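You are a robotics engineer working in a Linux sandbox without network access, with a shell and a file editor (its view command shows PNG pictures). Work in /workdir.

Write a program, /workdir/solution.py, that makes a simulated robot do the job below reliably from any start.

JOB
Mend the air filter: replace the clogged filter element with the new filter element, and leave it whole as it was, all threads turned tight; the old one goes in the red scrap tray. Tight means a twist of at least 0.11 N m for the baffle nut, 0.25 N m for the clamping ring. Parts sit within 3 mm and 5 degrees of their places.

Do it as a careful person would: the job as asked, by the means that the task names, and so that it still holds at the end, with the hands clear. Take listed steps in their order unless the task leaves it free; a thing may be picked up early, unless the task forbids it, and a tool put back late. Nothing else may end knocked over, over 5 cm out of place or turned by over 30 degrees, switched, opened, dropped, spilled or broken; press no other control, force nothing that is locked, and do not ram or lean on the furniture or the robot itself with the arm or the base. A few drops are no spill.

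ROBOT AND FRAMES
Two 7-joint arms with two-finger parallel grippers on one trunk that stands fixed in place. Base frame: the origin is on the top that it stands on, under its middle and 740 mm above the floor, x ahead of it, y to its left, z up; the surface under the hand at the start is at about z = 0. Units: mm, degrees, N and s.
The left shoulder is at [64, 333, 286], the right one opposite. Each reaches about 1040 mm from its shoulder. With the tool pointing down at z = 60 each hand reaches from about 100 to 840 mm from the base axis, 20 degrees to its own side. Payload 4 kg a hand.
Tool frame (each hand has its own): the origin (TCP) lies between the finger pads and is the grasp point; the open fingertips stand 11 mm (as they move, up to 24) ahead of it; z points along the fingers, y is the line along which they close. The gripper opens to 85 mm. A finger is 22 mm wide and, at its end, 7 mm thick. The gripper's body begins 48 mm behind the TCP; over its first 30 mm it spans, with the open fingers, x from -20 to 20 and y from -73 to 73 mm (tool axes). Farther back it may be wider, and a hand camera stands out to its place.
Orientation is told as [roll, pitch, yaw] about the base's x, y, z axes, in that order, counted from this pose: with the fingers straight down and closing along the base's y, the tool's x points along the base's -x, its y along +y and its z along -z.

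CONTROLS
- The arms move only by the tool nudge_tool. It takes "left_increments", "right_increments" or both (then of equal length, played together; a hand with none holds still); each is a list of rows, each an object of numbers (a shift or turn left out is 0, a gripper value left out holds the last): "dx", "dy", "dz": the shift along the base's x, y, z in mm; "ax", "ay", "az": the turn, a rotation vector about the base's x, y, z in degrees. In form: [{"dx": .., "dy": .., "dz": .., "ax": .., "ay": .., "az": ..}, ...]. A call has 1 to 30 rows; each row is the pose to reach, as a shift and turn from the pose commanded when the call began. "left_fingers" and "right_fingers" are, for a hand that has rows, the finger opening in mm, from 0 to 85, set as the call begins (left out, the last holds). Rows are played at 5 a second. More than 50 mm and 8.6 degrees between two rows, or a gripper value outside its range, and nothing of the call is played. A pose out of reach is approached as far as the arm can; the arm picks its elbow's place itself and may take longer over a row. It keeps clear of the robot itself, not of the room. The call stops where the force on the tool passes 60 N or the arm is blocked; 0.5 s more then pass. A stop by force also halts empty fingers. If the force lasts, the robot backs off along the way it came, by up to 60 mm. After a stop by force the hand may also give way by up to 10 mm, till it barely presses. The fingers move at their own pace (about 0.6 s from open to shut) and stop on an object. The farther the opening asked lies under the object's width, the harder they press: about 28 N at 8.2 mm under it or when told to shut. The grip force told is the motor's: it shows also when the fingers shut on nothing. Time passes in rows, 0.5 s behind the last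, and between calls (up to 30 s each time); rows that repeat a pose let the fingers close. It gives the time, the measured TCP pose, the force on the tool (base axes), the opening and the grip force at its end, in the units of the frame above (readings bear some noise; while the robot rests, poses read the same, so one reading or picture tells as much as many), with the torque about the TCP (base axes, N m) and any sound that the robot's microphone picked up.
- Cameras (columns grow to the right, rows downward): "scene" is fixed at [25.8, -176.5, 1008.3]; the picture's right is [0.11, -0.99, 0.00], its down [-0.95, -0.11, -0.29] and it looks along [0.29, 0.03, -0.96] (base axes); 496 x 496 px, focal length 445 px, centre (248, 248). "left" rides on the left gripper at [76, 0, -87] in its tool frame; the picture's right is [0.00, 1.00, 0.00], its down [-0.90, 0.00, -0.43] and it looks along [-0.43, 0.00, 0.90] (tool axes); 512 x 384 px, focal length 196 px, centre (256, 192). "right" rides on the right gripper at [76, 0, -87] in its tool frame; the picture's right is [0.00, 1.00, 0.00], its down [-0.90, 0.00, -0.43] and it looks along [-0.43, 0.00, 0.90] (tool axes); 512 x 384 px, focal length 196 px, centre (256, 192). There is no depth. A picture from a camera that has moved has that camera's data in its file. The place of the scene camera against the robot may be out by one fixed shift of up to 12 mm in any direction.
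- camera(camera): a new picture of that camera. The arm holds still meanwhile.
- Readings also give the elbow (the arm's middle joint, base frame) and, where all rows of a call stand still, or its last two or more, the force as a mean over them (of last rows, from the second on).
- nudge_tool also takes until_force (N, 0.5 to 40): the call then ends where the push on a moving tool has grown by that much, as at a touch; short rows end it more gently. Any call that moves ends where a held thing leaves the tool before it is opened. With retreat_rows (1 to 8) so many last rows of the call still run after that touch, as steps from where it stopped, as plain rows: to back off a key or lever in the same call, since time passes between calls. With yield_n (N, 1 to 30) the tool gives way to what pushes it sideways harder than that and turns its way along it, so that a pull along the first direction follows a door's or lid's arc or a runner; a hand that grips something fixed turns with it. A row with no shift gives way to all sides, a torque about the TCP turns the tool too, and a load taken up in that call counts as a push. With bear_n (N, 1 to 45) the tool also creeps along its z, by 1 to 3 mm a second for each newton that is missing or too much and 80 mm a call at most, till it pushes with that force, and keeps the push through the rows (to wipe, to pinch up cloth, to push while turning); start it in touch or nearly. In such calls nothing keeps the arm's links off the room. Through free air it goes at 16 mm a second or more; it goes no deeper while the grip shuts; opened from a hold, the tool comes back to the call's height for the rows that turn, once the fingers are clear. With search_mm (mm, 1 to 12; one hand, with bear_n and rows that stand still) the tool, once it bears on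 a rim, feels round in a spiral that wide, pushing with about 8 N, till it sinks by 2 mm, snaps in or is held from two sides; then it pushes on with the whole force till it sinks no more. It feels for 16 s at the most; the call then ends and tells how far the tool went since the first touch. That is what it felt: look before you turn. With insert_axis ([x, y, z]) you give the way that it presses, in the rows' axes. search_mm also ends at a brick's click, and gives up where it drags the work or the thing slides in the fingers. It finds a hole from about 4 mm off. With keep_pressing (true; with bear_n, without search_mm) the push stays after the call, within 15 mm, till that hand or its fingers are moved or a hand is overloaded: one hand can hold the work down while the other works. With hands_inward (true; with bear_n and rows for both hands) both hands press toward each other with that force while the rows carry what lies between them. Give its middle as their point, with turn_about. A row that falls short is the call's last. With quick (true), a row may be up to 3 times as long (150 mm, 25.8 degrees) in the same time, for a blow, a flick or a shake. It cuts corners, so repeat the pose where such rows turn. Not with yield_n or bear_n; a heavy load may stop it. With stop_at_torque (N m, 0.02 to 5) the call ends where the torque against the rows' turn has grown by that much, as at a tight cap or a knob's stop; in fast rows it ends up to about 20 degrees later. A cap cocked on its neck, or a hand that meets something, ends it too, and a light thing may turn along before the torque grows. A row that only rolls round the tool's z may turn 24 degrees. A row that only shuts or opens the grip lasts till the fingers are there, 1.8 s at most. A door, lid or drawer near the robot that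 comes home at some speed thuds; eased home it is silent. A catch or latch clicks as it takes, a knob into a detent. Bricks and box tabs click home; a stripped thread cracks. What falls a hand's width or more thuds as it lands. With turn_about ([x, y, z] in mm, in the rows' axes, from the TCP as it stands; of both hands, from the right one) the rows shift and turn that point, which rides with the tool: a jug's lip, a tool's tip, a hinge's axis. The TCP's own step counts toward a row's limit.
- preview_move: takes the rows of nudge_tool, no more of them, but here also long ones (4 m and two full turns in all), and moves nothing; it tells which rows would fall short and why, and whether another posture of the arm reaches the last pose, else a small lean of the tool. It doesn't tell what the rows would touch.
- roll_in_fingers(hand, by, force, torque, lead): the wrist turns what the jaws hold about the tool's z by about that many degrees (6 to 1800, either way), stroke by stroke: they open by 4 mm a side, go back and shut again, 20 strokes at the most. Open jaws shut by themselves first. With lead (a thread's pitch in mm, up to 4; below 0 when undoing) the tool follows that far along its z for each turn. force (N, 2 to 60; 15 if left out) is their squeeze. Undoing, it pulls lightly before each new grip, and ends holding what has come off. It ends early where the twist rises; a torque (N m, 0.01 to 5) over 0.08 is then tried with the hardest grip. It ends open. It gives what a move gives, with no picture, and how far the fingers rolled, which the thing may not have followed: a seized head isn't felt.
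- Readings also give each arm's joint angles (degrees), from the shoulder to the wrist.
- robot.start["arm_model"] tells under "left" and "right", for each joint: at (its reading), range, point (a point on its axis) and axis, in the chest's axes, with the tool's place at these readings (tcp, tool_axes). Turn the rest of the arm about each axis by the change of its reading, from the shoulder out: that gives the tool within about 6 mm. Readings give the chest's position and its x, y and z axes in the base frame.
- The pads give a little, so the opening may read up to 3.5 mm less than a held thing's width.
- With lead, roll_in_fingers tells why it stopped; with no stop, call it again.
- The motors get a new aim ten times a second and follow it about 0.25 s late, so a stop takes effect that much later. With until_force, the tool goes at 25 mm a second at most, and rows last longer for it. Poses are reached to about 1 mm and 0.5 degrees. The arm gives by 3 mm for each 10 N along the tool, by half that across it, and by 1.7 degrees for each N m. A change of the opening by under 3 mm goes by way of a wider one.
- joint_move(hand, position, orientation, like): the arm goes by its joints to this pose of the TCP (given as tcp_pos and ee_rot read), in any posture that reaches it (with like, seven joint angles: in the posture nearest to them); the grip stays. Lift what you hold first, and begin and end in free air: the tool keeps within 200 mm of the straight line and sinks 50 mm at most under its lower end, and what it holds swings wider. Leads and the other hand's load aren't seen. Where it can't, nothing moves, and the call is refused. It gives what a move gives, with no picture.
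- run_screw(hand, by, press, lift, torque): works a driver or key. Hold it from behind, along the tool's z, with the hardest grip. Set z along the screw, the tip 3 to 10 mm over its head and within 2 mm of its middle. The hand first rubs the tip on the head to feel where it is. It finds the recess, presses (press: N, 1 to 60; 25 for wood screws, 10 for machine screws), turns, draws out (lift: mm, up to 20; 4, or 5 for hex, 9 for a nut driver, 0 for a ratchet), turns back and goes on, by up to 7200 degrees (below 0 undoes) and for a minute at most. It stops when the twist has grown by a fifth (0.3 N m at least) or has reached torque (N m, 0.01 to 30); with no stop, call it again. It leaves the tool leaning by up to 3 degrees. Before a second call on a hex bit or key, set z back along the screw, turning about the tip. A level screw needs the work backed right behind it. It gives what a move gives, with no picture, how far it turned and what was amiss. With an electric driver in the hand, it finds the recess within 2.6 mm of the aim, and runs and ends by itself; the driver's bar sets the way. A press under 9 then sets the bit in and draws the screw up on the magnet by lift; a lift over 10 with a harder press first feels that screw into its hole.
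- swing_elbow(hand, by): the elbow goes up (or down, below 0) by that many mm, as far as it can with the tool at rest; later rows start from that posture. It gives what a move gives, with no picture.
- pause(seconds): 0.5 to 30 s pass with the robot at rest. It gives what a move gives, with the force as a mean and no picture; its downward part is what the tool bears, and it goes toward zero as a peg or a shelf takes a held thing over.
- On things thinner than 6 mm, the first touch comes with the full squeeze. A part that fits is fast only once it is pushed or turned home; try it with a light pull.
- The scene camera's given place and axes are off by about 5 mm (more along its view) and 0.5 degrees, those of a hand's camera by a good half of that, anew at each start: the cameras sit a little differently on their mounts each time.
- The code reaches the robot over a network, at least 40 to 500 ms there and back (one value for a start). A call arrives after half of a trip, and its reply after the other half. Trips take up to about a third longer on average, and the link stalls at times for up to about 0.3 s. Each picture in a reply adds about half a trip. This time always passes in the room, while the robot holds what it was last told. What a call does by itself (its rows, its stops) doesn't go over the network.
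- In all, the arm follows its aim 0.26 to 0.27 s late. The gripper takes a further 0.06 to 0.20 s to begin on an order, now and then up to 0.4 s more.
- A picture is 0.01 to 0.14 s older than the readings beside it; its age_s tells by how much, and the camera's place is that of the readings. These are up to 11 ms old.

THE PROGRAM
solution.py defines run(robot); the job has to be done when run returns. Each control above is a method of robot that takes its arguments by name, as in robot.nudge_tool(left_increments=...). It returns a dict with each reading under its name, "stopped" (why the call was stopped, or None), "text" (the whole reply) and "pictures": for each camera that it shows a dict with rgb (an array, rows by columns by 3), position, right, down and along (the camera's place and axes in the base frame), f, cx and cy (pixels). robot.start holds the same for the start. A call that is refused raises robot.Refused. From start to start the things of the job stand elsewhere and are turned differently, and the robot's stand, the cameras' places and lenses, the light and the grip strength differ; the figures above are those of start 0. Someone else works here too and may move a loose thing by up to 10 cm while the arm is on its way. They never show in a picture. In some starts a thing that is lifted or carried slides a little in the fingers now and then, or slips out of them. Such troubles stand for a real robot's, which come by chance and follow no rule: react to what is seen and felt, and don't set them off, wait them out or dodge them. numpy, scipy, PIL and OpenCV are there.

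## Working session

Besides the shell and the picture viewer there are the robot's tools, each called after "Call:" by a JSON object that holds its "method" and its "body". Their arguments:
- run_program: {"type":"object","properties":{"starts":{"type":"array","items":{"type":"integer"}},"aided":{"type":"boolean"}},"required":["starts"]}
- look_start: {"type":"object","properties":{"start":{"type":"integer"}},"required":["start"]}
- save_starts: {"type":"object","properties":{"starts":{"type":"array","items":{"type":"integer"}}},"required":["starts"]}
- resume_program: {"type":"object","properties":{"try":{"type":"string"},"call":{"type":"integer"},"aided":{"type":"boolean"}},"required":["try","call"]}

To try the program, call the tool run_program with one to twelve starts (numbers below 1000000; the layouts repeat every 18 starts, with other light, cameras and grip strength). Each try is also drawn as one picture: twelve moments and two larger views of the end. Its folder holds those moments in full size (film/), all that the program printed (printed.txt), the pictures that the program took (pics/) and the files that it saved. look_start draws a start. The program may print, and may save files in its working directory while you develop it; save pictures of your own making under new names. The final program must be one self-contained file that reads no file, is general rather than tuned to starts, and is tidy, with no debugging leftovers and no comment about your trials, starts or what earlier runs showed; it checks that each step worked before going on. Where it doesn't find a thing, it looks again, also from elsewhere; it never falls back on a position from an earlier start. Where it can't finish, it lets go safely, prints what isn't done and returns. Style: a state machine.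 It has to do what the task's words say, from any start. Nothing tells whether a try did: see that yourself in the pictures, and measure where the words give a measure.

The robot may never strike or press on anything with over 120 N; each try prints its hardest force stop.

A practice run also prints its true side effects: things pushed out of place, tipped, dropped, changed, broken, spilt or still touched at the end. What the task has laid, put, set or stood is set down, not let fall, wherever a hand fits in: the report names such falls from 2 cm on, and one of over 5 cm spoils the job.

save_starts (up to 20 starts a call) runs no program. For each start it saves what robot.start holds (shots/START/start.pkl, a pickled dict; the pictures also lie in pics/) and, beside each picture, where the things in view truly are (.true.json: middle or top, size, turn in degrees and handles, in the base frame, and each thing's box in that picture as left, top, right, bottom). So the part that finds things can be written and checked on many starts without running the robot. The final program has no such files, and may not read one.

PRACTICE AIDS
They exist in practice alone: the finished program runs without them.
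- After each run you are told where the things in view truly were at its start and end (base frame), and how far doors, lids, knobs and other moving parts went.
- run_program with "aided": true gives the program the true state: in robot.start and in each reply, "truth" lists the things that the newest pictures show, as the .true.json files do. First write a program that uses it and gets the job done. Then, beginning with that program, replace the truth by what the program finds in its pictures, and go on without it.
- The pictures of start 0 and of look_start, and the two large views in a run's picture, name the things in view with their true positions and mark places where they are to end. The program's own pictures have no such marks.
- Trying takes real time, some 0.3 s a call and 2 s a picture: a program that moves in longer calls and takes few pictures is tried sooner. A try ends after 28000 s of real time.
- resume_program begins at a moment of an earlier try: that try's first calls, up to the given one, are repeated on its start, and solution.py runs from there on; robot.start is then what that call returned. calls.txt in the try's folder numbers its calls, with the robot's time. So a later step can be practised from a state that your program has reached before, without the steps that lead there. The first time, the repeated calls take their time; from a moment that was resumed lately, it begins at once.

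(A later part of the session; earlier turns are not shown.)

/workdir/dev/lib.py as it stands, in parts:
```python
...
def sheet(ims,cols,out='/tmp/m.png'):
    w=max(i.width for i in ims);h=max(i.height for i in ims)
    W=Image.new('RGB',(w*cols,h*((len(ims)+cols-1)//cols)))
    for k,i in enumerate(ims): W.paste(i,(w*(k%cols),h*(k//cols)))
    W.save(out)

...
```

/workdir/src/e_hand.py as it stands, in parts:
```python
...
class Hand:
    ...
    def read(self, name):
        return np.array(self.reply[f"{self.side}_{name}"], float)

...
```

Call:
{"method": "run_program", "body": {"starts": [34,358,37,39,40,42,43,46,47,48,49,51], "aided": true}}

```text
start 34: the program ran to its end; ended at 727 s after 405 calls; force stops 0; side effects: none; picture: runs/030_start34/film.png
truly, at the start (base frame, mm): new filter element middle [306.0, -266.0, 16.0], turned -92.0 degrees; filter bowl middle [200.0, -350.0, 111.0], turned -90.0 degrees; bowl guard middle [200.0, -350.0, 97.0], turned -90.0 degrees; baffle nut middle [200.0, -350.0, 106.0], turned -90.0 degrees; clamping ring middle [200.0, -350.0, 68.0], turned -90.0 degrees; red scrap tray top [260.0, -485.0, 4.0], turned -90.0 degrees; leaflet middle [524.0, -349.0, 133.0], turned -91.0 degrees; piping chart middle [544.0, 100.0, 133.0], turned -90.0 degrees; scrap tray middle [260.0, -485.0, 13.0], turned -90.0 degrees; black tube plug middle [241.0, -144.0, 7.0], turned -90.0 degrees
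truly, at the end (base frame, mm): new filter element middle [306.0, -266.0, 16.0], turned -92.0 degrees; filter bowl middle [84.0, -244.0, 25.0], turned 62.0 degrees; bowl guard middle [78.0, -240.0, 25.0], turned 63.0 degrees; baffle nut middle [200.0, -350.0, 106.0], turned -90.0 degrees; clamping ring middle [98.0, -251.0, 29.0], turned 59.0 degrees; clogged filter element middle [200.0, -350.0, 80.0], turned -90.0 degrees; red scrap tray top [260.0, -485.0, 4.0], turned -90.0 degrees; black tube plug middle [241.0, -144.0, 7.0], turned -90.0 degrees; blue tube plug middle [189.0, -153.0, 7.0], turned -90.0 degrees; black tube plug middle [137.0, -141.0, 7.0], turned -90.0 degrees; blue tube plug middle [90.0, -151.0, 7.0], turned -85.0 degrees; scrap tray middle [260.0, -485.0, 13.0], turned -90.0 degrees; leaflet middle [524.0, -349.0, 133.0], turned -91.0 degrees
remove_stack: the bowl with its guard and ring slipped out of the fingers
stand_up: the fingers met something on their way down to the bowl with its guard and ring
stand_up: the fingers met something on their way down to the bowl with its guard and ring
stand_up: stopped in row 12 (left hand): the held thing left the tool; the commanded pose is now the measured one
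retrieve: the fingers did not close on the bowl with its guard and ring
retrieve: the fingers did not close on the bowl with its guard and ring
retrieve: the fingers did not close on the bowl with its guard and ring
stand_up: the bowl with its guard and ring is not to be seen
retrieve: the fingers did not close on the bowl with its guard and ring
stand_up: the bowl with its guard and ring is not to be seen
Not done: the clogged element is not in the scrap tray; the new element is not in the filter; the baffle nut has not been tightened on it; the clamping ring has not been tightened again.

start 358: the program ran to its end; ended at 956 s after 495 calls; force stops 0; side effects: none; picture: runs/030_start358/film.png
truly, at the start (base frame, mm): new filter element middle [306.0, -266.0, 16.0], turned -92.0 degrees; filter bowl middle [200.0, -350.0, 111.0], turned -90.0 degrees; bowl guard middle [200.0, -350.0, 97.0], turned -90.0 degrees; baffle nut middle [200.0, -350.0, 106.0], turned -90.0 degrees; clamping ring middle [200.0, -350.0, 68.0], turned -90.0 degrees; red scrap tray top [260.0, -485.0, 4.0], turned -90.0 degrees; leaflet middle [524.0, -349.0, 133.0], turned -91.0 degrees; piping chart middle [544.0, 100.0, 133.0], turned -90.0 degrees; scrap tray middle [260.0, -485.0, 13.0], turned -90.0 degrees; black tube plug middle [241.0, -144.0, 7.0], turned -90.0 degrees
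truly, at the end (base frame, mm): filter bowl middle [200.0, -350.0, 111.0], turned -120.0 degrees; bowl guard middle [200.0, -350.0, 97.0], turned -120.0 degrees; baffle nut middle [200.0, -350.0, 106.0], turned 157.0 degrees; clamping ring middle [200.0, -350.0, 68.0], turned -121.0 degrees; clogged filter element middle [261.0, -485.0, 20.0], turned -43.0 degrees; red scrap tray top [260.0, -485.0, 4.0], turned -90.0 degrees; blue tube plug middle [189.0, -153.0, 7.0], turned -90.0 degrees; black tube plug middle [137.0, -141.0, 7.0], turned -90.0 degrees; blue tube plug middle [85.0, -151.0, 7.0], turned -90.0 degrees; scrap tray middle [260.0, -485.0, 13.0], turned -90.0 degrees; leaflet middle [524.0, -349.0, 133.0], turned -91.0 degrees
fit_new: the new element slipped out of the fingers
untwist: it found no way there; nothing moved
fit_new: the arm finds no way to carry the new element
Turned with 0.20 N m; 0.11 N m is tight.
Turned with 0.49 N m; 0.25 N m is tight.
The filter is mended.

start 37: the program ran to its end; ended at 979 s after 505 calls; force stops 0; side effects: filter clogged was dropped, not set down; picture: runs/030_start37/film.png
truly, at the start (base frame, mm): new filter element middle [299.0, -264.0, 16.0], turned 162.0 degrees; filter bowl middle [200.0, -250.0, 111.0], turned -90.0 degrees; bowl guard middle [200.0, -250.0, 97.0], turned -90.0 degrees; baffle nut middle [200.0, -250.0, 106.0], turned -90.0 degrees; clamping ring middle [200.0, -250.0, 68.0], turned -90.0 degrees; red scrap tray top [260.0, -385.0, 4.0], turned -90.0 degrees; leaflet middle [518.0, -241.0, 133.0], turned -90.0 degrees; piping chart middle [544.0, 200.0, 133.0], turned -90.0 degrees; black tube plug middle [241.0, -44.0, 7.0], turned -90.0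 degrees; scrap tray middle [260.0, -385.0, 13.0], turned -90.0 degrees; blue tube plug middle [189.0, -53.0, 7.0], turned -90.0 degrees
truly, at the end (base frame, mm): filter bowl middle [200.0, -250.0, 111.0], turned -105.0 degrees; bowl guard middle [200.0, -250.0, 97.0], turned -105.0 degrees; baffle nut middle [200.0, -250.0, 106.0], turned 112.0 degrees; clamping ring middle [200.0, -250.0, 68.0], turned -81.0 degrees; clogged filter element middle [213.0, -350.0, 13.0], turned -163.0 degrees; red scrap tray top [264.0, -418.0, 4.0], turned -79.0 degrees; blue tube plug middle [189.0, -53.0, 7.0], turned -90.0 degrees; black tube plug middle [241.0, -44.0, 7.0], turned -90.0 degrees; black tube plug middle [137.0, -41.0, 7.0], turned -90.0 degrees; blue tube plug middle [85.0, -51.0, 7.0], turned -90.0 degrees; scrap tray middle [264.0, -418.0, 13.0], turned -79.0 degrees; leaflet middle [518.0, -241.0, 133.0], turned -90.0 degrees
scrap_old: the clogged element slipped out of the fingers
start_nut: stopped in row 21 (left hand): the held thing left the tool; the commanded pose is now the measured one
Turned with 0.20 N m; 0.11 N m is tight.
Turned with 0.59 N m; 0.25 N m is tight.
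The filter is mended.

start 39: the program ran to its end; ended at 912 s after 427 calls; force stops 0; side effects: none; picture: runs/030_start39/film.png
truly, at the start (base frame, mm): new filter element middle [172.0, -130.0, 16.0], turned -137.0 degrees; filter bowl middle [200.0, -250.0, 111.0], turned -90.0 degrees; bowl guard middle [200.0, -250.0, 97.0], turned -90.0 degrees; baffle nut middle [200.0, -250.0, 106.0], turned -90.0 degrees; clamping ring middle [200.0, -250.0, 68.0], turned -90.0 degrees; red scrap tray top [260.0, -385.0, 4.0], turned -90.0 degrees; leaflet middle [516.0, -252.0, 133.0], turned -91.0 degrees; scrap tray middle [260.0, -385.0, 13.0], turned -90.0 degrees
truly, at the end (base frame, mm): filter bowl middle [201.0, -250.0, 111.0], turned 24.0 degrees; bowl guard middle [201.0, -250.0, 97.0], turned 24.0 degrees; baffle nut middle [200.0, -250.0, 106.0], turned 5.0 degrees; clamping ring middle [200.0, -250.0, 68.0], turned 34.0 degrees; clogged filter element middle [260.0, -385.0, 20.0], turned 17.0 degrees; red scrap tray top [260.0, -385.0, 4.0], turned -90.0 degrees; blue tube plug middle [189.0, -53.0, 7.0], turned -90.0 degrees; black tube plug middle [241.0, -44.0, 7.0], turned -90.0 degrees; black tube plug middle [137.0, -41.0, 7.0], turned -90.0 degrees; blue tube plug middle [85.0, -51.0, 7.0], turned -90.0 degrees; scrap tray middle [260.0, -385.0, 13.0], turned -90.0 degrees; leaflet middle [516.0, -252.0, 133.0], turned -91.0 degrees
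remove_stack: the bowl with its guard and ring slipped out of the fingers
Turned with 0.20 N m; 0.11 N m is tight.
Turned with 0.53 N m; 0.25 N m is tight.
The filter is mended.

start 40: the program ran to its end; ended at 984 s after 481 calls; force stops 0; side effects: none; picture: runs/030_start40/film.png
truly, at the start (base frame, mm): new filter element middle [267.0, -163.0, 16.0], turned 8.0 degrees; filter bowl middle [200.0, -250.0, 111.0], turned -90.0 degrees; bowl guard middle [200.0, -250.0, 97.0], turned -90.0 degrees; baffle nut middle [200.0, -250.0, 106.0], turned -90.0 degrees; clamping ring middle [200.0, -250.0, 68.0], turned -90.0 degrees; clogged filter element middle [200.0, -250.0, 80.0], turned -90.0 degrees; red scrap tray top [260.0, -385.0, 4.0], turned -90.0 degrees; leaflet middle [533.0, -252.0, 133.0], turned -91.0 degrees; black tube plug middle [241.0, -44.0, 7.0], turned -90.0 degrees; scrap tray middle [260.0, -385.0, 13.0], turned -90.0 degrees; blue tube plug middle [189.0, -53.0, 7.0], turned -90.0 degrees; black tube plug middle [137.0, -41.0, 7.0], turned -90.0 degrees; piping chart middle [544.0, 200.0, 133.0], turned -90.0 degrees
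truly, at the end (base frame, mm): filter bowl middle [201.0, -250.0, 111.0], turned -170.0 degrees; bowl guard middle [201.0, -250.0, 97.0], turned -170.0 degrees; baffle nut middle [200.0, -250.0, 106.0], turned 34.0 degrees; clamping ring middle [200.0, -250.0, 68.0], turned -94.0 degrees; clogged filter element middle [260.0, -385.0, 20.0], turned 2.0 degrees; red scrap tray top [260.0, -385.0, 4.0], turned -90.0 degrees; blue tube plug middle [189.0, -53.0, 7.0], turned -90.0 degrees; black tube plug middle [241.0, -44.0, 7.0], turned -90.0 degrees; black tube plug middle [137.0, -41.0, 7.0], turned -90.0 degrees; blue tube plug middle [85.0, -51.0, 7.0], turned -90.0 degrees; scrap tray middle [260.0, -385.0, 13.0], turned -90.0 degrees; leaflet middle [533.0, -252.0, 133.0], turned -91.0 degrees
remove_stack: the ring still holds the bowl
Turned with 0.21 N m; 0.11 N m is tight.
fit_stack: the bowl with its guard and ring slipped out of the fingers
Turned with 0.46 N m; 0.25 N m is tight.
The filter is mended.

start 42: the program ran to its end; ended at 881 s after 431 calls; force stops 0; side effects: none; picture: runs/030_start42/film.png
truly, at the start (base frame, mm): new filter element middle [95.0, -235.0, 16.0], turned -46.0 degrees; filter bowl middle [200.0, -250.0, 111.0], turned -90.0 degrees; bowl guard middle [200.0, -250.0, 97.0], turned -90.0 degrees; baffle nut middle [200.0, -250.0, 106.0], turned -90.0 degrees; clamping ring middle [200.0, -250.0, 68.0], turned -90.0 degrees; red scrap tray top [260.0, -385.0, 4.0], turned -90.0 degrees; scrap tray middle [260.0, -385.0, 13.0], turned -90.0 degrees; leaflet middle [530.0, -258.0, 133.0], turned -89.0 degrees; black tube plug middle [241.0, -44.0, 7.0], turned -90.0 degrees
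truly, at the end (base frame, mm): filter bowl middle [200.0, -250.0, 111.0], turned -90.0 degrees; bowl guard middle [200.0, -250.0, 97.0], turned -90.0 degrees; baffle nut middle [200.0, -250.0, 106.0], turned 170.0 degrees; clamping ring middle [200.0, -250.0, 68.0], turned -85.0 degrees; clogged filter element middle [259.0, -386.0, 20.0], turned -118.0 degrees; red scrap tray top [260.0, -385.0, 4.0], turned -90.0 degrees; blue tube plug middle [189.0, -53.0, 7.0], turned -90.0 degrees; black tube plug middle [241.0, -44.0, 7.0], turned -90.0 degrees; black tube plug middle [137.0, -41.0, 7.0], turned -90.0 degrees; blue tube plug middle [85.0, -51.0, 7.0], turned -90.0 degrees; scrap tray middle [260.0, -385.0, 13.0], turned -90.0 degrees; leaflet middle [530.0, -258.0, 133.0], turned -89.0 degrees
fit_new: the new element slipped out of the fingers
fit_new: the new element slipped out of the fingers
recover: stopped in row 1 (left hand): the held thing left the tool; the commanded pose is now the measured one
Turned with 0.20 N m; 0.11 N m is tight.
Turned with 0.53 N m; 0.25 N m is tight.
The filter is mended.

start 43: the program ran to its end; ended at 910 s after 419 calls; force stops 0; side effects: none; picture: runs/030_start43/film.png
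truly, at the start (base frame, mm): new filter element middle [299.0, -283.0, 16.0], turned 77.0 degrees; filter bowl middle [200.0, -300.0, 111.0], turned -90.0 degrees; bowl guard middle [200.0, -300.0, 97.0], turned -90.0 degrees; baffle nut middle [200.0, -300.0, 106.0], turned -90.0 degrees; clamping ring middle [200.0, -300.0, 68.0], turned -90.0 degrees; red scrap tray top [260.0, -435.0, 4.0], turned -90.0 degrees; leaflet middle [527.0, -299.0, 133.0], turned -89.0 degrees; scrap tray middle [260.0, -435.0, 13.0], turned -90.0 degrees; piping chart middle [544.0, 150.0, 133.0], turned -90.0 degrees
truly, at the end (base frame, mm): filter bowl middle [200.0, -300.0, 111.0], turned -45.0 degrees; bowl guard middle [200.0, -300.0, 97.0], turned -46.0 degrees; baffle nut middle [200.0, -300.0, 106.0], turned -22.0 degrees; clamping ring middle [200.0, -300.0, 68.0], turned -39.0 degrees; clogged filter element middle [259.0, -436.0, 20.0], turned -43.0 degrees; red scrap tray top [260.0, -435.0, 4.0], turned -90.0 degrees; blue tube plug middle [189.0, -103.0, 7.0], turned -90.0 degrees; black tube plug middle [241.0, -94.0, 7.0], turned -90.0 degrees; black tube plug middle [137.0, -91.0, 7.0], turned -90.0 degrees; blue tube plug middle [85.0, -101.0, 7.0], turned -90.0 degrees; scrap tray middle [260.0, -435.0, 13.0], turned -90.0 degrees; leaflet middle [527.0, -299.0, 133.0], turned -89.0 degrees
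start_nut: the baffle nut slipped out of the fingers
Turned with 0.21 N m; 0.11 N m is tight.
Turned with 0.60 N m; 0.25 N m is tight.
The filter is mended.

start 46: the program ran to its end; ended at 866 s after 437 calls; force stops 0; side effects: none; picture: runs/030_start46/film.png
truly, at the start (base frame, mm): new filter element middle [74.0, -202.0, 16.0], turned -51.0 degrees; filter bowl middle [200.0, -200.0, 111.0], turned -90.0 degrees; bowl guard middle [200.0, -200.0, 97.0], turned -90.0 degrees; baffle nut middle [200.0, -200.0, 106.0], turned -90.0 degrees; clamping ring middle [200.0, -200.0, 68.0], turned -90.0 degrees; red scrap tray top [260.0, -335.0, 4.0], turned -90.0 degrees; leaflet middle [529.0, -195.0, 133.0], turned -90.0 degrees; piping chart middle [544.0, 250.0, 133.0], turned -90.0 degrees; scrap tray middle [260.0, -335.0, 13.0], turned -90.0 degrees; black tube plug middle [241.0, 6.0, 7.0], turned -90.0 degrees
truly, at the end (base frame, mm): filter bowl middle [200.0, -199.0, 111.0], turned 87.0 degrees; bowl guard middle [200.0, -199.0, 97.0], turned 87.0 degrees; baffle nut middle [200.0, -200.0, 106.0], turned -23.0 degrees; clamping ring middle [200.0, -200.0, 68.0], turned 94.0 degrees; clogged filter element middle [259.0, -335.0, 20.0], turned 2.0 degrees; red scrap tray top [260.0, -335.0, 4.0], turned -90.0 degrees; blue tube plug middle [189.0, -3.0, 7.0], turned -90.0 degrees; black tube plug middle [137.0, 9.0, 7.0], turned -90.0 degrees; black tube plug middle [241.0, 6.0, 7.0], turned -90.0 degrees; blue tube plug middle [85.0, -1.0, 7.0], turned -90.0 degrees; scrap tray middle [260.0, -335.0, 13.0], turned -90.0 degrees; leaflet middle [529.0, -195.0, 133.0], turned -90.0 degrees
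remove_stack: the bowl with its guard and ring slipped out of the fingers
Turned with 0.23 N m; 0.11 N m is tight.
Turned with 0.59 N m; 0.25 N m is tight.
The filter is mended.

start 47: the program ran to its end; ended at 1005 s after 471 calls; force stops 0; side effects: none; picture: runs/030_start47/film.png
truly, at the start (base frame, mm): new filter element middle [244.0, -170.0, 16.0], turned 180.0 degrees; filter bowl middle [200.0, -300.0, 111.0], turned -90.0 degrees; bowl guard middle [200.0, -300.0, 97.0], turned -90.0 degrees; baffle nut middle [200.0, -300.0, 106.0], turned -90.0 degrees; clamping ring middle [200.0, -300.0, 68.0], turned -90.0 degrees; red scrap tray top [260.0, -435.0, 4.0], turned -90.0 degrees; piping chart middle [544.0, 150.0, 133.0], turned -90.0 degrees; leaflet middle [514.0, -307.0, 133.0], turned -90.0 degrees; black tube plug middle [241.0, -94.0, 7.0], turned -90.0 degrees; scrap tray middle [260.0, -435.0, 13.0], turned -90.0 degrees
truly, at the end (base frame, mm): filter bowl middle [199.0, -300.0, 111.0], turned 91.0 degrees; bowl guard middle [199.0, -300.0, 97.0], turned 91.0 degrees; baffle nut middle [200.0, -300.0, 106.0], turned 71.0 degrees; clamping ring middle [200.0, -300.0, 68.0], turned 99.0 degrees; clogged filter element middle [259.0, -435.0, 20.0], turned -57.0 degrees; red scrap tray top [260.0, -435.0, 4.0], turned -90.0 degrees; blue tube plug middle [189.0, -103.0, 7.0], turned -90.0 degrees; black tube plug middle [241.0, -94.0, 7.0], turned -90.0 degrees; black tube plug middle [137.0, -91.0, 7.0], turned -90.0 degrees; blue tube plug middle [85.0, -101.0, 7.0], turned -90.0 degrees; scrap tray middle [260.0, -435.0, 13.0], turned -90.0 degrees; leaflet middle [514.0, -307.0, 133.0], turned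 -90.0 degrees
Turned with 0.20 N m; 0.11 N m is tight.
fit_stack: the bowl with its guard and ring slipped out of the fingers
Turned with 0.57 N m; 0.25 N m is tight.
The filter is mended.

start 48: the program ran to its end; ended at 1050 s after 463 calls; force stops 0; side effects: none; picture: runs/030_start48/film.png
truly, at the start (base frame, mm): new filter element middle [293.0, -229.0, 16.0], turned 10.0 degrees; filter bowl middle [200.0, -250.0, 111.0], turned -90.0 degrees; bowl guard middle [200.0, -250.0, 97.0], turned -90.0 degrees; baffle nut middle [200.0, -250.0, 106.0], turned -90.0 degrees; clamping ring middle [200.0, -250.0, 68.0], turned -90.0 degrees; red scrap tray top [260.0, -385.0, 4.0], turned -90.0 degrees; scrap tray middle [260.0, -385.0, 13.0], turned -90.0 degrees; leaflet middle [529.0, -245.0, 133.0], turned -90.0 degrees
truly, at the end (base frame, mm): filter bowl middle [201.0, -249.0, 111.0], turned -92.0 degrees; bowl guard middle [201.0, -249.0, 97.0], turned -92.0 degrees; baffle nut middle [200.0, -250.0, 106.0], turned -25.0 degrees; clamping ring middle [200.0, -250.0, 68.0], turned -85.0 degrees; clogged filter element middle [261.0, -385.0, 20.0], turned 47.0 degrees; red scrap tray top [260.0, -385.0, 4.0], turned -90.0 degrees; blue tube plug middle [189.0, -53.0, 7.0], turned -90.0 degrees; black tube plug middle [241.0, -44.0, 7.0], turned -90.0 degrees; black tube plug middle [137.0, -41.0, 7.0], turned -90.0 degrees; blue tube plug middle [85.0, -51.0, 7.0], turned -90.0 degrees; scrap tray middle [260.0, -385.0, 13.0], turned -90.0 degrees; leaflet middle [529.0, -245.0, 133.0], turned -90.0 degrees
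Turned with 0.21 N m; 0.11 N m is tight.
fit_stack: the bowl with its guard and ring slipped out of the fingers
Turned with 0.49 N m; 0.25 N m is tight.
The filter is mended.

start 49: the program ran to its end; ended at 899 s after 440 calls; force stops 0; side effects: none; picture: runs/030_start49/film.png
truly, at the start (base frame, mm): new filter element middle [89.0, -240.0, 16.0], turned 112.0 degrees; filter bowl middle [200.0, -250.0, 111.0], turned -90.0 degrees; bowl guard middle [200.0, -250.0, 97.0], turned -90.0 degrees; baffle nut middle [200.0, -250.0, 106.0], turned -90.0 degrees; clamping ring middle [200.0, -250.0, 68.0], turned -90.0 degrees; red scrap tray top [260.0, -385.0, 4.0], turned -90.0 degrees; scrap tray middle [260.0, -385.0, 13.0], turned -90.0 degrees; leaflet middle [531.0, -240.0, 133.0], turned -90.0 degrees
truly, at the end (base frame, mm): filter bowl middle [200.0, -250.0, 111.0], turned 145.0 degrees; bowl guard middle [200.0, -250.0, 97.0], turned 145.0 degrees; baffle nut middle [200.0, -250.0, 106.0], turned -18.0 degrees; clamping ring middle [200.0, -250.0, 68.0], turned 177.0 degrees; clogged filter element middle [261.0, -386.0, 20.0], turned -119.0 degrees; red scrap tray top [260.0, -385.0, 4.0], turned -90.0 degrees; blue tube plug middle [189.0, -53.0, 7.0], turned -90.0 degrees; black tube plug middle [137.0, -41.0, 7.0], turned -90.0 degrees; blue tube plug middle [85.0, -51.0, 7.0], turned -90.0 degrees; scrap tray middle [260.0, -385.0, 13.0], turned -90.0 degrees; leaflet middle [531.0, -240.0, 133.0], turned -90.0 degrees
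remove_stack: the bowl with its guard and ring slipped out of the fingers
Turned with 0.22 N m; 0.11 N m is tight.
Turned with 0.55 N m; 0.25 N m is tight.
The filter is mended.

start 51: the program ran to its end; ended at 981 s after 502 calls; force stops 0; side effects: none; picture: runs/030_start51/film.png
truly, at the start (base frame, mm): new filter element middle [39.0, -232.0, 16.0], turned 23.0 degrees; filter bowl middle [200.0, -250.0, 111.0], turned -90.0 degrees; bowl guard middle [200.0, -250.0, 97.0], turned -90.0 degrees; baffle nut middle [200.0, -250.0, 106.0], turned -90.0 degrees; clamping ring middle [200.0, -250.0, 68.0], turned -90.0 degrees; clogged filter element middle [200.0, -250.0, 80.0], turned -90.0 degrees; red scrap tray top [260.0, -385.0, 4.0], turned -90.0 degrees; leaflet middle [520.0, -245.0, 133.0], turned -92.0 degrees; scrap tray middle [260.0, -385.0, 13.0], turned -90.0 degrees; piping chart middle [544.0, 200.0, 133.0], turned -90.0 degrees
truly, at the end (base frame, mm): filter bowl middle [200.0, -249.0, 111.0], turned -86.0 degrees; bowl guard middle [201.0, -250.0, 97.0], turned -86.0 degrees; baffle nut middle [200.0, -250.0, 106.0], turned 101.0 degrees; clamping ring middle [200.0, -250.0, 68.0], turned 31.0 degrees; clogged filter element middle [261.0, -387.0, 20.0], turned 23.0 degrees; red scrap tray top [260.0, -385.0, 4.0], turned -90.0 degrees; blue tube plug middle [189.0, -53.0, 7.0], turned -90.0 degrees; black tube plug middle [241.0, -44.0, 7.0], turned -90.0 degrees; black tube plug middle [137.0, -41.0, 7.0], turned -90.0 degrees; blue tube plug middle [85.0, -51.0, 7.0], turned -90.0 degrees; scrap tray middle [260.0, -385.0, 13.0], turned -90.0 degrees; leaflet middle [520.0, -245.0, 133.0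], turned -92.0 degrees
remove_stack: the ring still holds the bowl
fit_new: the new element slipped out of the fingers
Turned with 0.21 N m; 0.11 N m is tight.
Turned with 0.58 N m; 0.25 N m is tight.
The filter is mended.
```

```bash
cd /workdir; grep -n "STATE\|## [a-zF]" runs/030_start37/log.txt | cut -c1-150 | head -40; grep -n "scrtra\|cloele" runs/030_start37/log.txt | sed 's/ w [0-9.]* F.*Tz [-0-9.]*//' | cut -c1-200 | head -40
```

```text
1:## STATE survey after call 0
19:## STATE undo_ring after call 24
87:## STATE remove_stack after call 92
90:## take bowl  lean 0.0 [200.3,-250.4,60.0] 0 score 0.0 cost 0 of 36
108:## STATE remove_nut after call 113
177:## STATE scrap_old after call 184
182:## take clogg lean 0.0 [200.3,-250.4,64.0] 0 score 0.0 cost 9 of 32
190:## FORCED DROP clo0 [ 231. -318.  164.]
193:## scrap_old: the clogged element slipped out of the fingers
194:## STATE recover after call 200
198:## STATE retrieve after call 203
201:## sight clogg True lean 90.0 [213.6,-351.1,4.0] 108 0.88
202:## STATE fit_new after call 206
207:## take new e lean 0.0 [298.9,-264.2,0.0] 0 score 0.89 cost 0 of 36
224:## STATE start_nut after call 229
229:## take baffl lean 0.0 [340.7,-181.0,0.0] 0 score 0.91 cost 0 of 4
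239:## start_nut: stopped in row 21 (left hand): the held thing left the tool; the commanded pose is now the measured one
240:## STATE recover after call 245
244:## STATE retrieve after call 248
247:## sight baffl True lean 180.0 [292.8,-241.5,0.0] 0 0.97
248:## STATE stand_up after call 251
253:## take baffl lean 180.0 [293.3,-242.0,0.0] 0 score 0.98 cost 0 of 21
267:## STATE retrieve after call 271
270:## sight baffl True lean 104.0 [317.4,-214.6,0.0] 316 0.93
271:## STATE untwist after call 274
275:## STATE stand_up after call 278
280:## take baffl lean 104.0 [317.3,-214.7,0.0] 316 score 0.94 cost 2 of 1
296:## STATE retrieve after call 301
299:## sight baffl True lean 104.0 [347.8,-233.1,0.0] 144 0.94
300:## STATE untwist after call 304
302:## STATE stand_up after call 306
307:## take baffl lean 104.0 [348.2,-233.1,0.0] 144 score 0.75 cost 0 of 8
322:## STATE retrieve after call 327
325:## sight baffl True lean 0.0 [318.8,-212.7,0.0] 0 0.89
326:## STATE untwist after call 330
330:## STATE start_nut after call 334
335:## take baffl lean 0.0 [318.8,-212.9,0.0] 0 score 0.88 cost 0 of 4
351:## STATE tighten_nut after call 356
409:## STATE fit_stack after call 412
415:## take bowl  lean 0.0 [59.1,-161.5,0.0] 0 score 0.79 cost 0 of 36
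5:5 6 survey>views_round [238.2,-107.9,329.5] [0.0,-0.2,20.5] scrtra[260,-385,13,-90,0]
107:113 remove_stack>park>look PIC cloele[200,-250,80,-90,0]
187:195 382 scrap_old>take_from_filter>lift [200.8,-252.0,109.6] [-0.1,-8.1,118.5] cloele[200,-250,89,-90,0]
188:196 384 scrap_old>take_from_filter>lift [200.5,-252.1,161.3] [-0.1,-8.1,118.5] cloele[200,-251,141,-90,0]
189:198 387 bring_over_tray>bring_over>follow [231.4,-318.6,163.6] [0.1,-8.2,-173.2] cloele[230,-319,143,-17,0]
191:199 389 bring_over_tray>bring_over>follow [245.1,-348.4,158.1] [-0.1,-8.2,-142.8] cloele[213,-350,13,-163,90] scrtra[264,-418,13,-79,0]
```

```bash
cd /workdir; sed -n 177,203p runs/030_start37/log.txt | cut -c1-200; cat > /tmp/a.py <<'E'
exec(open('dev/lib.py').read())
run='030_start37'
cams=[int(l.split()[0]) for l in open(f'runs/{run}/calls.txt') if 'camera' in l]
ps=sorted(p for p in glob.glob(f'runs/{run}/pics/*.png') if '000_' not in p)
print(list(zip(cams,[p[-12:] for p in ps])))
sheet([Image.open(p) for c,p in zip(cams,ps) if 184<c<=215],2)
E
python3 /tmp/a.py
```

```text
## STATE scrap_old after call 184
186 370 views_of>follow>follow [247.5,-330.4,152.6] [-0.2,-0.1,105.8] w 42.2 F [0.2,-0.9,0.4] Tz 0.02
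187 locate_tray>views_of>look PIC
188 371 costed>go_over>fingers [247.4,-330.4,152.8] [-0.2,-0.1,105.8] w 44.2 F [-0.1,0.1,-0.5] Tz 0.06
190 373 go_over>follow>follow [199.9,-253.2,147.2] [-0.1,-8.0,118.8] w 44.2 F [0.1,0.4,0.6] Tz 0.03
## take clogg lean 0.0 [200.3,-250.4,64.0] 0 score 0.0 cost 9 of 32
191 374 take_from_filter>close_on>settle [201.1,-252.3,146.7] [-0.1,-8.0,118.8] w 44.2 F [0.2,-0.9,-0.2] Tz -0.04
192 377 scrap_old>take_from_filter>close_on [202.7,-250.0,100.4] [-0.1,-8.1,118.6] w 44.2 F [-0.4,-0.4,-0.7] Tz 0.0
193 378 take_from_filter>close_on>settle [201.4,-251.3,100.7] [-0.1,-8.1,118.5] w 44.2 F [-0.9,0.5,0.8] Tz 0.01
194 380 take_from_filter>close_on>fingers [201.4,-251.2,100.6] [-0.1,-8.1,118.5] w 25.8 F [-0.3,-0.1,-0.8] Tz -0.01
195 382 scrap_old>take_from_filter>lift [200.8,-252.0,109.6] [-0.1,-8.1,118.5] w 25.8 F [0.1,-0.5,-0.4] Tz 0.0 cloele[200,-250,89,-90,0]
196 384 scrap_old>take_from_filter>lift [200.5,-252.1,161.3] [-0.1,-8.1,118.5] w 25.8 F [-0.2,-0.1,-0.3] Tz -0.01 cloele[200,-251,141,-90,0]
198 387 bring_over_tray>bring_over>follow [231.4,-318.6,163.6] [0.1,-8.2,-173.2] w 25.8 F [1.2,0.5,-0.3] Tz -0.01 cloele[230,-319,143,-17,0]
## FORCED DROP clo0 [ 231. -318.  164.]
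199 389 bring_over_tray>bring_over>follow [245.1,-348.4,158.1] [-0.1,-8.2,-142.8] w 40.1 F [0.3,0.6,-0.1] Tz 0.0 cloele[213,-350,13,-163,90] scrtra[264,-418,13,-79,0]
200 391 bring_over>follow>fingers [245.1,-348.3,158.1] [-0.1,-8.2,-142.3] w 14.2 F [0.4,-0.6,0.7] Tz 0.0
## scrap_old: the clogged element slipped out of the fingers
## STATE recover after call 200
201 392 recover>fingers [245.1,-348.3,158.1] [-0.1,-8.2,-142.3] w 14.2 F [-1.0,-0.3,0.1] Tz -0.02
202 393 recover>fingers [245.1,-348.3,158.1] [-0.1,-8.2,-142.3] w 43.9 F [-0.6,0.0,-0.8] Tz -0.01
203 394 recover [244.9,-348.3,178.5] [-0.1,-8.1,-142.3] w 43.9 F [-0.6,0.1,0.6] Tz -0.01
## STATE retrieve after call 203
205 396 views_of>follow>follow [191.0,-363.0,149.7] [-0.2,-0.1,-164.8] w 43.9 F [0.3,0.3,0.1] Tz 0.02
206 sight>views_of>look PIC
## sight clogg True lean 90.0 [213.6,-351.1,4.0] 108 0.88
## STATE fit_new after call 206
208 399 views_of>follow>follow [248.9,-284.6,148.1] [-0.1,-0.1,-158.3] w 43.9 F [0.1,-0.2,-1.1] Tz -0.01
[(3, '03_scene.png'), (6, '006_left.png'), (9, '010_left.png'), (12, '013_left.png'), (15, '017_left.png'), (18, '020_left.png'), (21, '024_left.png'), (24, '027_left.png'), (113, '139_left.png'), (184, '220_left.png'), (187, '223_left.png'), (206, '244_left.png'), (209, '247_left.png'), (213, '251_left.png'), (229, '268_left.png'), (232, '271_left.png'), (236, '275_left.png'), (251, '291_left.png'), (254, '294_left.png'), (258, '299_left.png'), (274, '316_left.png'), (281, '323_left.png'), (285, '327_left.png'), (304, '347_left.png'), (309, '353_left.png'), (313, '357_left.png'), (330, '375_left.png'), (337, '383_left.png'), (341, '387_left.png'), (416, '466_left.png'), (420, '470_left.png'), (435, '486_left.png')]
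```

View /tmp/m.png

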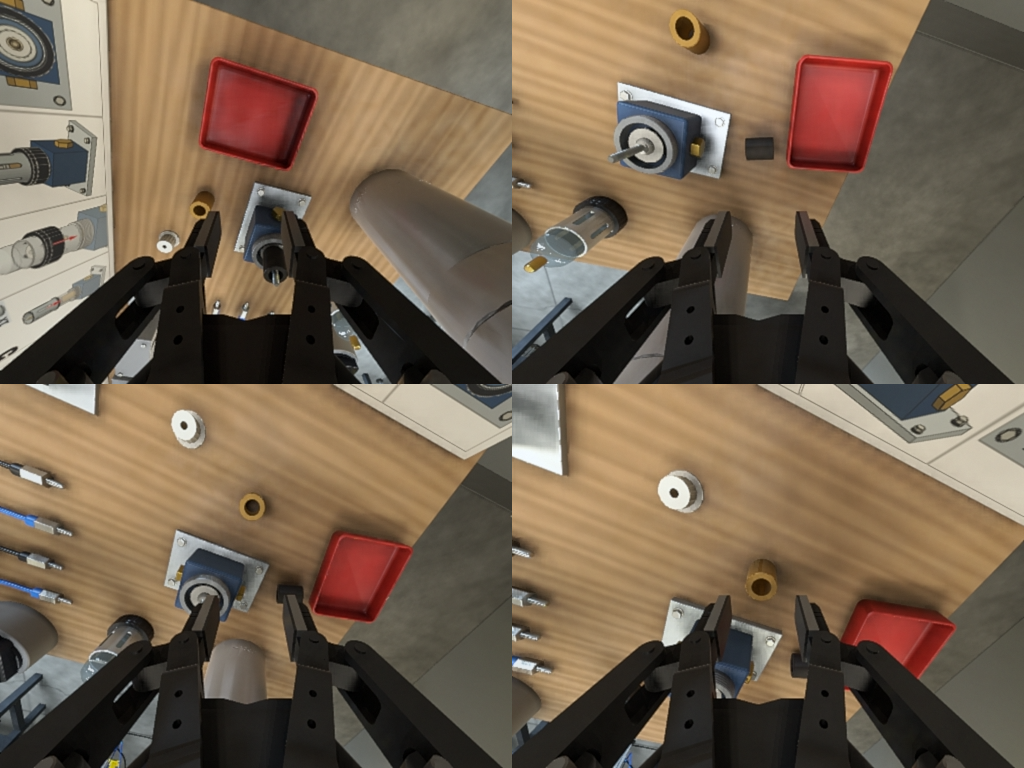

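```bash
cd /workdir; ls; wc -l src/*; cat dev/build.sh; cat src/a_head.py src/b_parts.py
```

```text
dev
pics
runs
shots
solution.py
src
start0
   69 src/a_head.py
  105 src/b_parts.py
  130 src/c_view.py
  121 src/d_find.py
  145 src/e_hand.py
  106 src/f_bench.py
  421 src/g_work.py
  458 src/h_job.py
    4 src/z_run.py
 1559 total
#!/bin/bash
cd /workdir
if [ "$1" = final ]; then cat src/*.py > solution.py; else cat src/*.py ${1:-} dev/foot.py > solution.py; fi
python3 -c "import ast;ast.parse(open('/workdir/solution.py').read())" && wc -l solution.py
"""Replaces the element of an air filter.

The left arm undoes the clamping ring, sets bowl, guard and ring aside together,
undoes the baffle nut, lays the clogged element in the scrap tray, and builds the
filter up again round the new element. Units: mm, degrees, N and N m.
"""
import math
from contextlib import suppress
from dataclasses import dataclass, replace
from itertools import islice, product

import cv2
import numpy as np
from scipy import ndimage
from scipy.optimize import least_squares
from scipy.spatial.transform import Rotation

UP = np.array([0.0, 0.0, 1.0])


class Trouble(Exception):
    """A step did not work."""


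class NoWay(Trouble):
    """The arm cannot get to any of the poses offered."""


# ---------------------------------------------------------------- geometry

def heading(angle):
    return np.array([math.cos(math.radians(angle)), math.sin(math.radians(angle)), 0.0])


def bearing(vector):
    return math.degrees(math.atan2(vector[1], vector[0]))


def wrap(angle):
    return (angle + 180.0) % 360.0 - 180.0


def flat(point):
    return np.array([point[0], point[1], 0.0])


def apart(first, second):
    return math.hypot(first[0] - second[0], first[1] - second[1])


def turned(vector):
    return Rotation.from_rotvec(vector, degrees=True).as_matrix()


def drum(radius, low, high):
    """Points on both rims of an upright cylinder."""
    angles = np.linspace(0.0, 2.0 * np.pi, 36, endpoint=False)
    return np.array([[radius * math.cos(a), radius * math.sin(a), z] for z in (low, high) for a in angles])


def block(half_x, half_y, low, high):
    return np.array([[sx * half_x, sy * half_y, z] for z in (low, high) for sx in (-1, 1) for sy in (-1, 1)], float)


def placed(bodies, position, yaw=0.0):
    rotation = turned(UP * yaw)
    return [body @ rotation.T + position for body in bodies]


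# ---------------------------------------------------------------- the parts

@dataclass(frozen=True, eq=False)
class Shape:
    """How a thing looks in one way of resting: convex bodies about the point under its middle."""
    bodies: list
    material: str
    patches: tuple          # flat patches to search for, each with its material
    period: float = 0.0     # the turn after which it looks the same; 0 if it is round
    holes: tuple = ()
    fill: float = 0.75      # how much of it shows the material
    badge: str = ""         # a material that its last body has to show
    pad: float = 0.0        # how far from its foot the middle of the pads takes it
    width: float = 0.0      # what the fingers read on it there
    lean: float = 0.0       # of its axis from upright, toward its own x
    foot: tuple = (0.0, 0.0, 0.0)

    def yaws(self):
        return np.arange(0.0, min(self.period, 180.0), 15.0) if self.period else [0.0]

    def radius(self):
        return float(np.linalg.norm(np.vstack(self.bodies)[:, :2], axis=1).max())

    def tipped(self, lean, period):
        """The same thing fallen over."""
        rotation, points = turned([0.0, lean, 0.0]), np.vstack(self.bodies)
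        middle = rotation @ UP * points[:, 2].max() / 2.0
        foot = -np.array([middle[0], 0.0, (points @ rotation.T)[:, 2].min()])
        bodies = [body @ rotation.T + foot for body in self.bodies]
        patch = np.vstack(bodies) * [1.0, 1.0, 0.0] + UP * (foot + middle)[2]
        return replace(self, bodies=bodies, patches=((patch, self.material),), period=period,
                       holes=() if period else self.holes, lean=lean, foot=tuple(foot))


STACK_BODIES = [drum(30.0, 0.0, 19.0), drum(22.5, 19.0, 64.0), np.r_[drum(20.0, 64.0, 74.0), drum(13.0, 74.0, 86.0)],
                drum(4.7, 87.0, 100.0)]
HEAD_BODIES = [block(40.0, 60.0, 0.0, 9.0), block(31.0, 31.0, 6.0, 56.0), block(11.0, 41.0, 20.0, 44.0),
               drum(26.0, 56.0, 70.0), drum(3.0, 70.0, 110.0)]
STACK_SEAT, ELEMENT_SEAT, NUT_SEAT = 60.0, 64.0, 96.0

TRAY_WALLS = [block(2.0, 45.0, 0.0, 25.0) + [side * 53.0, 0.0, 0.0] for side in (-1, 1)] + \
             [block(55.0, 2.0, 0.0, 25.0) + [0.0, side * 43.0, 0.0] for side in (-1, 1)]
TRAY_FLOOR, PLATE_TOP = 4.0, 6.0

PLATE_FACE = block(40.0, 60.0, PLATE_TOP, PLATE_TOP)
PLATE = Shape([PLATE_FACE], "grey", ((PLATE_FACE, "grey"),), 180.0)
TRAY = Shape([block(54.0, 44.0, 0.0, 25.0)], "red", ((block(55.0, 45.0, 18.0, 18.0), "red"),), 180.0)
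STACK = Shape(STACK_BODIES, "foreign", ((drum(5.5, 94.0, 94.0), "bronze"),), pad=75.0, width=39.8)
NIPPLE = Shape(STACK_BODIES[3:], "bronze", STACK.patches)
NUT = Shape([drum(15.5, 0.0, 4.0), drum(11.4, 4.0, 20.0)], "grey", ((drum(14.5, 8.0, 8.0), "grey"),),
            holes=(drum(3.2, 20.0, 20.0),), pad=18.5, width=22.6)
NEW_ELEMENT = Shape([drum(13.0, 0.0, 32.0)], "bronze",
                    ((drum(13.0, 32.0, 32.0), "bronze"), (drum(14.0, 16.0, 16.0), "brown")),
                    holes=(drum(8.0, 32.0, 32.0),), fill=0.35, pad=23.0, width=25.6)
OLD_ELEMENT = Shape([drum(13.0, 0.0, 32.0)], "sooty", ((drum(14.0, 16.0, 16.0), "sooty"),), pad=23.0, width=25.6)


def lying_stack(slid, lean):
    """The bowl on its side, with the ring slid along it. It is then taken by its drain nipple."""
    bodies = [drum(20.5, 0.0, 12.0), drum(22.5, 12.0, 64.0), drum(30.0, slid, slid + 19.0)] + STACK_BODIES[2:]
    return replace(STACK, bodies=bodies, material="plain", badge="bronze", pad=101.0, width=9.4).tipped(lean, 360.0)


FALLEN = {STACK: (lying_stack(10.0, 99.0), lying_stack(27.0, 103.0)),
          NUT: (replace(NUT, width=30.5).tipped(180.0, 0.0), NUT.tipped(104.0, 360.0)),
          NEW_ELEMENT: (NEW_ELEMENT.tipped(90.0, 180.0),),
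          OLD_ELEMENT: (OLD_ELEMENT.tipped(90.0, 180.0),)}


@dataclass
class Sighting:
    shape: Shape
    at: np.ndarray
    yaw: float = 0.0
    score: float = 0.0

    def bodies(self):
        return placed(self.shape.bodies, self.at, self.yaw)

    def axis(self):
        return turned(UP * self.yaw) @ turned([0.0, self.shape.lean, 0.0]) @ UP

    def foot(self):
        return self.at + turned(UP * self.yaw) @ self.shape.foot


@dataclass(eq=False)
class Part:
    """A part that gets handled. Its place is "filter", "bench", "tray", "hand", "astray" or "gone"."""
    name: str
    shape: Shape
    seat: float         # height of its foot when it is on the filter
    opening: float      # how far the fingers open to pass over it
    lift: float         # how far it has to rise from its seat to be off the filter
    place: str = "filter"
    seen: Sighting = None

    def shapes(self):
        """The ways in which it may be resting."""
        return (self.shape,) + FALLEN[self.shape] if self.place == "astray" else (self.seen.shape,)

    def height(self):
        return float(np.vstack(self.shape.bodies)[:, 2].max())
```

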